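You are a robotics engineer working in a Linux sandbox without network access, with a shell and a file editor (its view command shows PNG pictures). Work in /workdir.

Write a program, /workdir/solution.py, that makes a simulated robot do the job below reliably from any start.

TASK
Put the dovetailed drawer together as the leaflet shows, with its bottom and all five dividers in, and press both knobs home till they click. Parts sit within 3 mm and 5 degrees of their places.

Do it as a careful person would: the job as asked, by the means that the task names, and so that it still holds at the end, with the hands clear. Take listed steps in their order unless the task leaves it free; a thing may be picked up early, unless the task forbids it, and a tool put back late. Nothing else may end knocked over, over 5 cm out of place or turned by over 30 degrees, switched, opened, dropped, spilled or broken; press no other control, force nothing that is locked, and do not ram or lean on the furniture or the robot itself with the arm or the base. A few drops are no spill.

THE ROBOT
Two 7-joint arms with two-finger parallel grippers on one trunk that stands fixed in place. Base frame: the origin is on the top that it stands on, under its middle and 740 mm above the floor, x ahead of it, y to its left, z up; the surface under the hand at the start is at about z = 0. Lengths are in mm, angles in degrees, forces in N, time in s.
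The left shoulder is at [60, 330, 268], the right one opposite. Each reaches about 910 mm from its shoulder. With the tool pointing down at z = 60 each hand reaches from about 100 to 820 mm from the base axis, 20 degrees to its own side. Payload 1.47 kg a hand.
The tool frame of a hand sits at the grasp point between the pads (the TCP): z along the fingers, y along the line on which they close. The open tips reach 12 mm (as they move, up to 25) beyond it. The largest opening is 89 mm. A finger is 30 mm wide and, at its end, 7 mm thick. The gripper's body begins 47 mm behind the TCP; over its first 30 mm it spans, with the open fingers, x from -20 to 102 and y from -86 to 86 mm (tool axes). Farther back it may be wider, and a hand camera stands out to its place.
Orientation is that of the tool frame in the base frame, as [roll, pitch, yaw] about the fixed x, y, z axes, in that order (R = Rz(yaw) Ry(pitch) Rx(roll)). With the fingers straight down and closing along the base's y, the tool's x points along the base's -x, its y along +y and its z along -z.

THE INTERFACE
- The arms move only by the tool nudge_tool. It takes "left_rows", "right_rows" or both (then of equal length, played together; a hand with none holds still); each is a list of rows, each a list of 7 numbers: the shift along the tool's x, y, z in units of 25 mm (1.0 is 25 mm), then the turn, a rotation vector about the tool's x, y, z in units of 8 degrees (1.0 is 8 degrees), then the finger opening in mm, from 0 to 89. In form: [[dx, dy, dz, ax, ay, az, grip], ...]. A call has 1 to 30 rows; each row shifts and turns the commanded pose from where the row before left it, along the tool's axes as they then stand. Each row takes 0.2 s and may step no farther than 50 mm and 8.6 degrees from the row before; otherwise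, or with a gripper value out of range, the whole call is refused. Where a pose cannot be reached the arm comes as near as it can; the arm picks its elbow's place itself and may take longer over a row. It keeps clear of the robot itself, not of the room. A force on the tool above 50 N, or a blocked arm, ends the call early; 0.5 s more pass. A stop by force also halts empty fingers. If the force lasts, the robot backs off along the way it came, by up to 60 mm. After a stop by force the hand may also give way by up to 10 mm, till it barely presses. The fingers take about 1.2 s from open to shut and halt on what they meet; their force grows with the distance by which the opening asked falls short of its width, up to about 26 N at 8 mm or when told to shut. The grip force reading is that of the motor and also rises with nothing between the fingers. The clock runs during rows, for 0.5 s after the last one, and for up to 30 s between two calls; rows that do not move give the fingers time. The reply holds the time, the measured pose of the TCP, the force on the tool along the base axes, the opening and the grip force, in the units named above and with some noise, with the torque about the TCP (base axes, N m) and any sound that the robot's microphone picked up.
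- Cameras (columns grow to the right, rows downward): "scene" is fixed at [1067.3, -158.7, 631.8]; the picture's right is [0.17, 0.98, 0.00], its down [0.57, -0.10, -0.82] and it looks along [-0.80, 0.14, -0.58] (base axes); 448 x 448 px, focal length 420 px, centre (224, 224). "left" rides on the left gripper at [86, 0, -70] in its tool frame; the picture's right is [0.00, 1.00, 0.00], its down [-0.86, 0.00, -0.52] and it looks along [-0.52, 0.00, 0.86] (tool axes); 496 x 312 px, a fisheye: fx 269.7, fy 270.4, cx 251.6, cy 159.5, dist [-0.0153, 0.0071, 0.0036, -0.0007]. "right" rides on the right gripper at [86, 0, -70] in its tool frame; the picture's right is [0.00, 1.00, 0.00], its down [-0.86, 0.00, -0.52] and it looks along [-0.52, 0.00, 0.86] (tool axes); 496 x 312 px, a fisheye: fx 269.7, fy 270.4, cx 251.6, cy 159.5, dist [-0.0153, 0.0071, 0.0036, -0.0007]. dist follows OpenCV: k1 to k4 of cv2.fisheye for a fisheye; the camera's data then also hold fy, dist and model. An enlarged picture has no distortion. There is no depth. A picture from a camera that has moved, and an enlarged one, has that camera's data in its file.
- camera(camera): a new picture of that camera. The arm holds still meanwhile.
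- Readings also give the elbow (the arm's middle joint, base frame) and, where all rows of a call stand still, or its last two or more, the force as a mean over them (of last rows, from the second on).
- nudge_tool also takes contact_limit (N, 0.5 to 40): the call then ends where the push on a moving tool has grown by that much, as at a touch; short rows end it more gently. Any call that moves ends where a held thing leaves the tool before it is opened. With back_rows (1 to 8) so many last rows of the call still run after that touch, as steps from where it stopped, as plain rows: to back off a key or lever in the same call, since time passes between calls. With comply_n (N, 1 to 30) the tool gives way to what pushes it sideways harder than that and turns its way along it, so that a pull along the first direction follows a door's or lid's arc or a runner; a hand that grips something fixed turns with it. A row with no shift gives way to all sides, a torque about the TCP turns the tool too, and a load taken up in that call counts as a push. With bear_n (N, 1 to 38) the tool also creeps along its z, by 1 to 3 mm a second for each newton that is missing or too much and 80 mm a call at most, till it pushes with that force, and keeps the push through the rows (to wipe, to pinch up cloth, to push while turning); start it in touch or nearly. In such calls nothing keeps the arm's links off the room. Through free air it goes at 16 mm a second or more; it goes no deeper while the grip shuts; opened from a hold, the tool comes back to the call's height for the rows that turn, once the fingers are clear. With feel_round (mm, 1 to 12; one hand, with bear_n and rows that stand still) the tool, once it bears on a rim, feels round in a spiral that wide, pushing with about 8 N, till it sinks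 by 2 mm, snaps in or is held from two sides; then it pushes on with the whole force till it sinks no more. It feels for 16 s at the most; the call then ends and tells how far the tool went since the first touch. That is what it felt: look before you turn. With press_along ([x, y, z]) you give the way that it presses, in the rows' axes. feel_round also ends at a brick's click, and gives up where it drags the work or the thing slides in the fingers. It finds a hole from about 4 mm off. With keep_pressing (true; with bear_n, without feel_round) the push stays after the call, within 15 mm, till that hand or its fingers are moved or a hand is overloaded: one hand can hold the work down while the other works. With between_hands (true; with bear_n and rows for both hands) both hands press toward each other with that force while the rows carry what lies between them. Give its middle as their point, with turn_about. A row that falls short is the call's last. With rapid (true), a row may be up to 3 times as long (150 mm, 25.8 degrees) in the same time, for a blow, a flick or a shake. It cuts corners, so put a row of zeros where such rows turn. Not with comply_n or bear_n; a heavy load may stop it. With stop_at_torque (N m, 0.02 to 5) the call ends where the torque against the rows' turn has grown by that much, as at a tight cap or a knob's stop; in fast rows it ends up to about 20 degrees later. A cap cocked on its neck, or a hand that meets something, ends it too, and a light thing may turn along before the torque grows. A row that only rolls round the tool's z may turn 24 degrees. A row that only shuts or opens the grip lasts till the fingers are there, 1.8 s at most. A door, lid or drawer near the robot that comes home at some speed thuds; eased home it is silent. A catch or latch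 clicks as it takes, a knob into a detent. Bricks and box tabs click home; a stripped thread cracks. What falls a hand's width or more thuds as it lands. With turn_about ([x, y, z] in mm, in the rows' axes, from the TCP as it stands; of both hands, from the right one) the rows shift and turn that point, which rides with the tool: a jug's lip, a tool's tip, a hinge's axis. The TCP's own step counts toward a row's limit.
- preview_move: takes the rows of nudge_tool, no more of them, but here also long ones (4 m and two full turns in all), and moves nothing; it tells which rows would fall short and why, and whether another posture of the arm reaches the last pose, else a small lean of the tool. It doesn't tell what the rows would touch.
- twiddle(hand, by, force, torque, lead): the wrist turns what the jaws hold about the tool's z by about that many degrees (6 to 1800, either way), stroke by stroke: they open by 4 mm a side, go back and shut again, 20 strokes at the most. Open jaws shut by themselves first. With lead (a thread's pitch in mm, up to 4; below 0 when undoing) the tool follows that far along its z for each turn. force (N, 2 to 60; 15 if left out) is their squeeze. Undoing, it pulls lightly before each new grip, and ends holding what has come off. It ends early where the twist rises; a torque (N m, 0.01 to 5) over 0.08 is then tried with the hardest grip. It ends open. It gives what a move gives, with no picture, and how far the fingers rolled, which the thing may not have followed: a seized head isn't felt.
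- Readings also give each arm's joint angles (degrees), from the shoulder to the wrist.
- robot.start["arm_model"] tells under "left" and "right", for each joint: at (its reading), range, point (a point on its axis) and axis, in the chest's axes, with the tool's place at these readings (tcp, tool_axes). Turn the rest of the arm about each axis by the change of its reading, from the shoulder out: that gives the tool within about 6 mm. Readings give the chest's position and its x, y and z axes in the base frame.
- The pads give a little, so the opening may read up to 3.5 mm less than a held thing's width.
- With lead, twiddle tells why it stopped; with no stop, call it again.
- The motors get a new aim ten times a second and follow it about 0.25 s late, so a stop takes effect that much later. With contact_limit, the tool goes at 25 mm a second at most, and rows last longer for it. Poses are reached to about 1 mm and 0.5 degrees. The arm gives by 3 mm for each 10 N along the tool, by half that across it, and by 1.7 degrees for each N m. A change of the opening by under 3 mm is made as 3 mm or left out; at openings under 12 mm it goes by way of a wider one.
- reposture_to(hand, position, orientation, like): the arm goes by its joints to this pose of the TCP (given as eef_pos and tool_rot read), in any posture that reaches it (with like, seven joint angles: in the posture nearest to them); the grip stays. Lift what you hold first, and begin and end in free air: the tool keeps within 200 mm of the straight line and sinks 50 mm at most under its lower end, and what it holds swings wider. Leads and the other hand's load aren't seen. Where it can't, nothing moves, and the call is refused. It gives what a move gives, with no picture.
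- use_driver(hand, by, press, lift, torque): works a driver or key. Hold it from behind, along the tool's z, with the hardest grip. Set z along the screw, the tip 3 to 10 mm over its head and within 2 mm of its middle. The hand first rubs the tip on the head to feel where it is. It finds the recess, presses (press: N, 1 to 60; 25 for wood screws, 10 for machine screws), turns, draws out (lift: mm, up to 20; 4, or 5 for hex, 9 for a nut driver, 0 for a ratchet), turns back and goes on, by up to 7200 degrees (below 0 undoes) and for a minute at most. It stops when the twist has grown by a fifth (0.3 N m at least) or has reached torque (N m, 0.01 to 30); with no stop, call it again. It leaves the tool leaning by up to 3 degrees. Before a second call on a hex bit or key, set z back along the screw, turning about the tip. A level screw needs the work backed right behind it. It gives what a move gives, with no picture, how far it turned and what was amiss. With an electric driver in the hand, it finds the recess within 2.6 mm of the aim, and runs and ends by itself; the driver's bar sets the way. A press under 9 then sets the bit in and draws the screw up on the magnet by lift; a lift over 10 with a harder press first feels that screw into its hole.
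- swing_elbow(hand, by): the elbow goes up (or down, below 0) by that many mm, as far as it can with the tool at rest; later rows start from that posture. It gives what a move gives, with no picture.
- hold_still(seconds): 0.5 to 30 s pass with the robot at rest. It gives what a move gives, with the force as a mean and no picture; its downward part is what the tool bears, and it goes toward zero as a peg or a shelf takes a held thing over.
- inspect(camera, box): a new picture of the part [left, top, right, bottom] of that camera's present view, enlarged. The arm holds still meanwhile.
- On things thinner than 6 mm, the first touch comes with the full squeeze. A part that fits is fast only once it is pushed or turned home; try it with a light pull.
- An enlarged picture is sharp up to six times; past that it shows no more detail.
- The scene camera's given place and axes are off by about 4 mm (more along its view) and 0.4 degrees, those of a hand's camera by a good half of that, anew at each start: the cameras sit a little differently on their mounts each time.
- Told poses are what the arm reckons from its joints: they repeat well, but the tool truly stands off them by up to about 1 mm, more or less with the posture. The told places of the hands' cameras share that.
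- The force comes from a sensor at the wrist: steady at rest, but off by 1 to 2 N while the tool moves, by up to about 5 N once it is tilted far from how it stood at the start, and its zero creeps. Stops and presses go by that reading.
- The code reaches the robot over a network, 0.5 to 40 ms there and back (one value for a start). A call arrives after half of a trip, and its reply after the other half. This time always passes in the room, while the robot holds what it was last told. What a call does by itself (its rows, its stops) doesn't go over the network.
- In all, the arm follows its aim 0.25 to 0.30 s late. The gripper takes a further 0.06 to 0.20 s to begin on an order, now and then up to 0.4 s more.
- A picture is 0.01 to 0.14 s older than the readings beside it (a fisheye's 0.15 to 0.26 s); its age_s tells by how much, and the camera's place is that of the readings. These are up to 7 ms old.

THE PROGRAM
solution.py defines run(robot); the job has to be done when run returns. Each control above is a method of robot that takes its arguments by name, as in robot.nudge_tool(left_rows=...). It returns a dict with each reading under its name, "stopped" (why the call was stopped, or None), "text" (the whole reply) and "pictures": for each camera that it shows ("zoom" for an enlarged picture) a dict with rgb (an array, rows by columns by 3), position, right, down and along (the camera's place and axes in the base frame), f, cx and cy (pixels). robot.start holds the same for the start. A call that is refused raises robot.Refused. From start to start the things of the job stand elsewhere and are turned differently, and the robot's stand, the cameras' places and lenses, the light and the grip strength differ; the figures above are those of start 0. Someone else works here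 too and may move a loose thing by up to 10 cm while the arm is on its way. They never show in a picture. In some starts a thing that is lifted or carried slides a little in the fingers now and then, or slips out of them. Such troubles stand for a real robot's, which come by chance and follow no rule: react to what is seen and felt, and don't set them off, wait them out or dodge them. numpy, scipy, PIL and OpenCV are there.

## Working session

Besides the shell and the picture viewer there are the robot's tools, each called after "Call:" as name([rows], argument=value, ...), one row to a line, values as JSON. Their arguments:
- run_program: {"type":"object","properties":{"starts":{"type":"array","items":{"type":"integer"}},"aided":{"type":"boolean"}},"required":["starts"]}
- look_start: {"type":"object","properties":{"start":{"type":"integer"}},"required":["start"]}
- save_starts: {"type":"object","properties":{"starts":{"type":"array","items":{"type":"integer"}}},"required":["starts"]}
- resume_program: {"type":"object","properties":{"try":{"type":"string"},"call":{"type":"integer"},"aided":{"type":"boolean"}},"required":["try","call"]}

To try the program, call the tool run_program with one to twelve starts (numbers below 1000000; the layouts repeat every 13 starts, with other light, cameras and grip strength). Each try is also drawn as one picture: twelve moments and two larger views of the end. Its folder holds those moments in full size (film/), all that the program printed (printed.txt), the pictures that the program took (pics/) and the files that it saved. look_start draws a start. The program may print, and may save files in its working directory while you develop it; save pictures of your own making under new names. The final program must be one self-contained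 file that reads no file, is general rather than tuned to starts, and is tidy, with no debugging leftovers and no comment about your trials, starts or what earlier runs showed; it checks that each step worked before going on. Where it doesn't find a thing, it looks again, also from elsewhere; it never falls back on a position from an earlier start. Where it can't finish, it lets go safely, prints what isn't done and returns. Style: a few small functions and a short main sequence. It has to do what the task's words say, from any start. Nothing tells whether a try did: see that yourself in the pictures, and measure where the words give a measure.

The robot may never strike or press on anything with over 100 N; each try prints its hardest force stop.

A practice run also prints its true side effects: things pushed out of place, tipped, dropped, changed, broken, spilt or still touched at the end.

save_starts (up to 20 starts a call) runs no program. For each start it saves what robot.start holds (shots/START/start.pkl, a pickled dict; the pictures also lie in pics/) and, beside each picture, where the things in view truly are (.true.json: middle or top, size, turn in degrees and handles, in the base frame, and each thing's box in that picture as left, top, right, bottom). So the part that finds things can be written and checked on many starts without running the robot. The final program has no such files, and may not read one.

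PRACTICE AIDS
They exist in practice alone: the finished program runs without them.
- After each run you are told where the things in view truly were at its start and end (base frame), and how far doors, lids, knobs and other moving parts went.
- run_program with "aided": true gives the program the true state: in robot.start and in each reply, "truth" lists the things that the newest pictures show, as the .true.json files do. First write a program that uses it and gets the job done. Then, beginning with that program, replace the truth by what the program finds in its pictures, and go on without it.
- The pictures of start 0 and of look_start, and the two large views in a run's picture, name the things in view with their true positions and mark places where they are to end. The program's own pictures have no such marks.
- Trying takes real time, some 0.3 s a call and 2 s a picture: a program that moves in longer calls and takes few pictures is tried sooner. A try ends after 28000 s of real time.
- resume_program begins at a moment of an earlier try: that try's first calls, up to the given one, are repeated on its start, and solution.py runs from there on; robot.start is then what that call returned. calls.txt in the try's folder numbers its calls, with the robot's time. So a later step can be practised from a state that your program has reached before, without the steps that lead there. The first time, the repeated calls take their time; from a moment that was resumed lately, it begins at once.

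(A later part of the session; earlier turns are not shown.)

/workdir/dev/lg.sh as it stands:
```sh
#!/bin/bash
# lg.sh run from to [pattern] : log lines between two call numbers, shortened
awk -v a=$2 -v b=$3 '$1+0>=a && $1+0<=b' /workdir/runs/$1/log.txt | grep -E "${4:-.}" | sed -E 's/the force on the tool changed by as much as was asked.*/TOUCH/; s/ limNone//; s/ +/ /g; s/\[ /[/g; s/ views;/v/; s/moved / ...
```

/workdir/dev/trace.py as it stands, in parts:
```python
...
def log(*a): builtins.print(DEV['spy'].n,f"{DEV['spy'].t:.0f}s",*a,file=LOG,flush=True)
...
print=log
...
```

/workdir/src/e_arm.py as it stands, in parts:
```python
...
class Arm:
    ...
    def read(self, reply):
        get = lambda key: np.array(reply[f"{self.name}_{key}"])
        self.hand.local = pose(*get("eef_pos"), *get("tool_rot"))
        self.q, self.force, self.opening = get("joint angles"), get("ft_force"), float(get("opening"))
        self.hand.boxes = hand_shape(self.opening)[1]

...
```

View /workdir/pics/m.png

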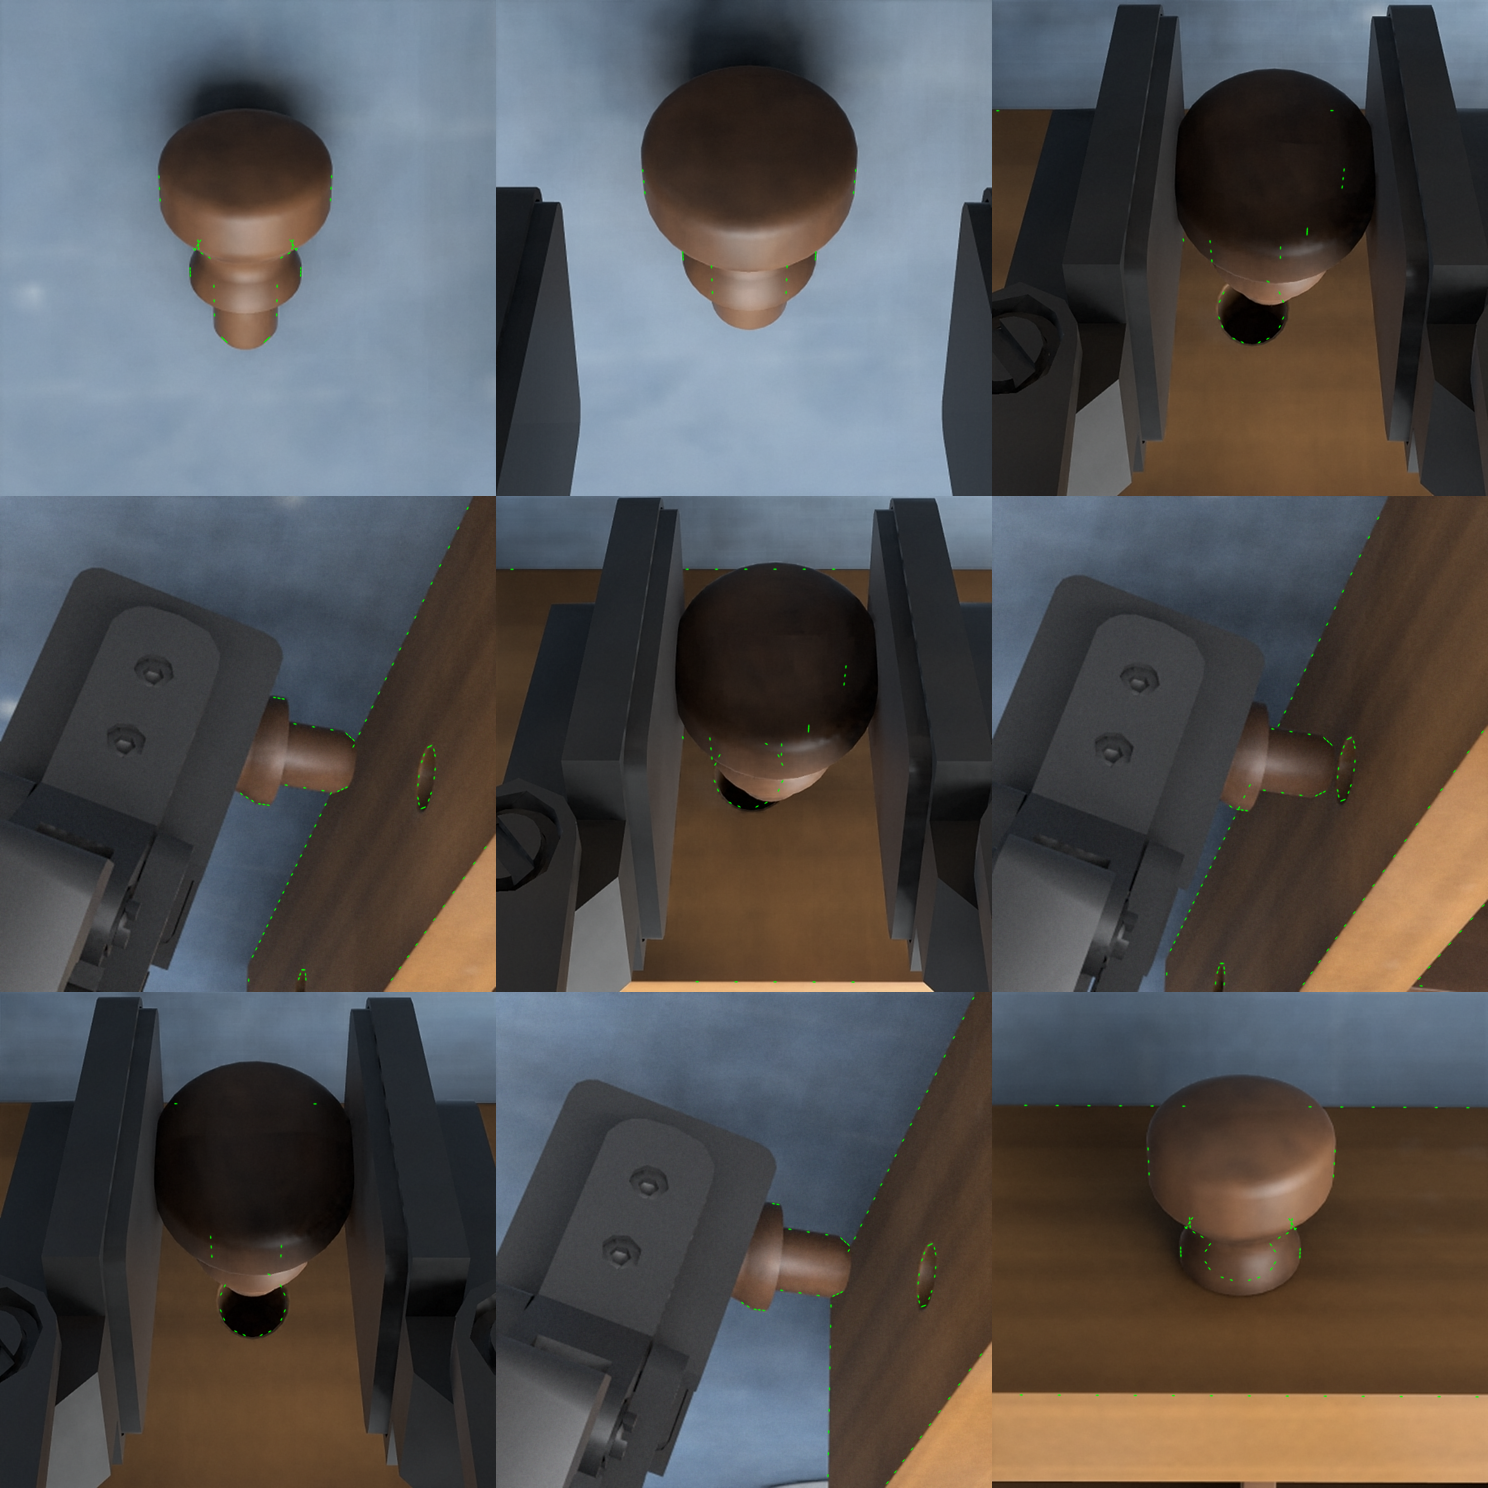

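```bash
cd /workdir && cat > /tmp/t3.py <<'E'
import re,sys
L=open('/workdir/runs/026_start28/log.txt').read().split('\n')
for n in (707,714,723,783,790,799,863,870,879):
    c=[l for l in L if l and l.split()[0].isdigit() and abs(int(l.split()[0])-n)<=3 and ('err' in l or 'FIT' in l)]
    i=[k for k,l in enumerate(c) if 'FIT' in l]
    if not i: continue
    c=c[i[0]+1:i[1] if len(i)>1 else None]
    print(c[0].split()[0],' | '.join(re.sub(r'\s+',' ',re.sub(r'^\d+ \d+s +| tilt.*|err|ivider|ide','',l)).replace('[ ','[') for l in c))
E
python3 /tmp/t3.py; W=110 dev/lg.sh 026_start28 786 805 "nudge"
```

```text
708 front 0.93 [0.7 0.1 0.1] yaw -0.0 | left s 0.96 [0.2 -1. 0.1] yaw -0.2 | right s 0.97 [0.1 -0.3 0.1] yaw -0.5 | back 0.81 [-0.2 0.2 -0.1] yaw -0.0 | bottom 0.58 [0.8 -0.1 -0.4] yaw -0.0 | long d 0.86 [-0.7 0.3 0.1] yaw -0.1 | long d 0.89 [-0.3 -0.5 -0.1] yaw -0.2 | short d 0.84 [-0.6 0.3 0.3] yaw -0.2
723 front 0.90 [1. 0.1 0.1] yaw -0.1 | left s 0.94 [0.3 -1.2 0.1] yaw -0.2 | right s 0.96 [-0. -0.4 0.1] yaw -0.3 | back 0.83 [-0.5 0.1 -0.1] yaw -0.1 | bottom 0.39 [1.1 -0.1 -0.4] yaw -0.1 | long d 0.88 [-1. 0.3 0. ] yaw -0.2 | long d 0.92 [-0.6 0.5 -0.1] yaw -0.3 | short d 0.90 [0.3 0.5 0.7] yaw -0.3
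784 front 0.93 [0.7 0.5 0.3] yaw -0.0 | left s 0.96 [0.6 -1. 0.3] yaw -0.2 | right s 0.96 [0.4 -0.7 0.3] yaw -0.8 | back 0.78 [-0.1 -0.2 0. ] yaw -0.0 | bottom 0.98 [0.8 -0.3 0. ] yaw -0.0 | long d 0.65 [-0.7 -0.1 0.2] yaw -0.1 | long d 0.87 [-1.2 0.1 0. ] yaw -0.2 | short d 0.89 [-0.1 0.9 0.1] yaw -0.4 | short d 0.83 [0.1 0.2 1.4] yaw -0.5
799 front 0.90 [0.6 0.9 0.2] yaw -0.0 | left s 0.95 [0.9 -1. 0.2] yaw -0.3 | right s 0.90 [0.8 -0.5 0.2] yaw -0.7 | back 0.79 [-0. -0.6 -0.1] yaw -0.0 | bottom 1.00 [0.7 -0.2 0.4] yaw -0.0 | long d 0.66 [-0.6 0.5 0.1] yaw -0.1 | long d 0.86 [-1.1 -0.3 -0.1] yaw -0.2 | short d 0.94 [-0.5 0.8 -0. ] yaw -0.4 | short d 0.80 [0.3 -0.3 0.1] yaw -0.3
868 front 0.84 [0.4 0.7 0.8] yaw -0.1 | left s 0.97 [-0.1 0.4 0.8] yaw -0.1 | right s 0.90 [0.4 0.1 0.8] yaw -0.4 | back 0.85 [-0.1 -0.4 0.5] yaw -0.1 | bottom 0.79 [0.7 -0.8 0.2] yaw -0.1 | long d 0.48 [0.4 0.7 0.7] yaw -0.2 | long d 0.73 [-0.2 -0.1 0.5] yaw -0.3 | short d 0.78 [0.8 -0.2 0.6] yaw -0.5 | short d 0.83 [0.1 0.1 0.6] yaw -0.0 | short d 0.84 [0.5 -0.4 -0.2] yaw -0.5
879 front 0.91 [0.4 0.4 0.6] yaw -0.2 | left s 1.00 [-0.4 0.4 0.6] yaw -0.2 | right s 0.88 [0.1 0.3 0.6] yaw -0.2 | back 0.76 [-0.1 -0.1 0.4] yaw -0.1 | bottom 0.76 [0.6 -0.6 -0.1] yaw -0.2 | long d 0.54 [0.5 1. 0.6] yaw -0.2 | long d 0.84 [-0.1 0.2 0.4] yaw -0.4 | short d 0.82 [1. -0.3 0.4] yaw -0.5 | short d 0.80 [0.4 0.1 0.5] yaw -0.0 | short d 0.88 [0.2 -0.6 -0.2] yaw 0.2
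786 902s nudge r n1 pos [304.5 -35.4 112.3] rot [179.7 -1.1 -89.8] F [0.2 0.4 -0.7] M [-0.04, 0.06, 0.03] o 4.
787 902s nudge r n1 pos [304.5 -35.4 112.3] rot [179.7 -1.1 -89.8] F [0.2 0.4 -0.8] M [-0.03, 0.06, 0.03] o 4.
788 903s nudge r n1 pos [306.1 -35.6 112.3] rot [179.7 -1.1 -89.8] F [0.1 0.1 -0.6] M [0.0, 0.03, 0.05] o 4.8 
789 904s nudge r n1 pos [304.6 -35.8 112. ] rot [179.7 -1.1 -89.8] F [0.4 0.2 -0.5] M [-0.01, 0.08, 0.03] o 4.
790 905s nudge r n1 pos [305.5 -34.9 112. ] rot [179.7 -1.1 -89.8] F [0.3 0.4 -0.6] M [-0.05, 0.07, 0.03] o 4.
791 911s nudge r n30 lim5 pos [304.9 -35.2 78.7] rot [179.7 -1. -89.8] F [0.2 0.8 0.2] M [0.05, 0.1, 0.04] o 4
800 922s nudge r n12 pos [305.4 -35.3 78.8] rot [179.8 -0.9 -89.8] F [0.9 0.3 2.1] M [0.05, 0.05, 0.02] o 4.8 
801 928s nudge r n23 pos [305.5 -35.6 78.7] rot [179.8 -0.9 -89.8] F [1.1 0.6 1.9] M [0.06, 0.08, 0.02] o 4.8 
802 934s nudge r n30 pos [304.8 -35.5 76.5] rot [179.7 -1.1 -89.8] F [1. 0.1 -0.9] M [0.0, 0.08, 0.02] o 4.8 
803 935s nudge r n1 pos [304.9 -35.3 75.1] rot [179.7 -1.1 -89.8] F [0.6 0.1 -0.6] M [0.02, 0.09, 0.03] o 4.8 
804 938s nudge r n21 lim5 pos [305.2 -35.2 59.3] rot [179.8 -0.9 -89.8] F [0.4 -0.1 -0.2] M [0.03, 0.07, 0.04]
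805 940s nudge r n1 pos [304.3 -36. 59.4] rot [179.8 -0.9 -89.8] F [0.6 0.2 -0.5] M [-0.01, 0.11, 0.04] o 16.8
```

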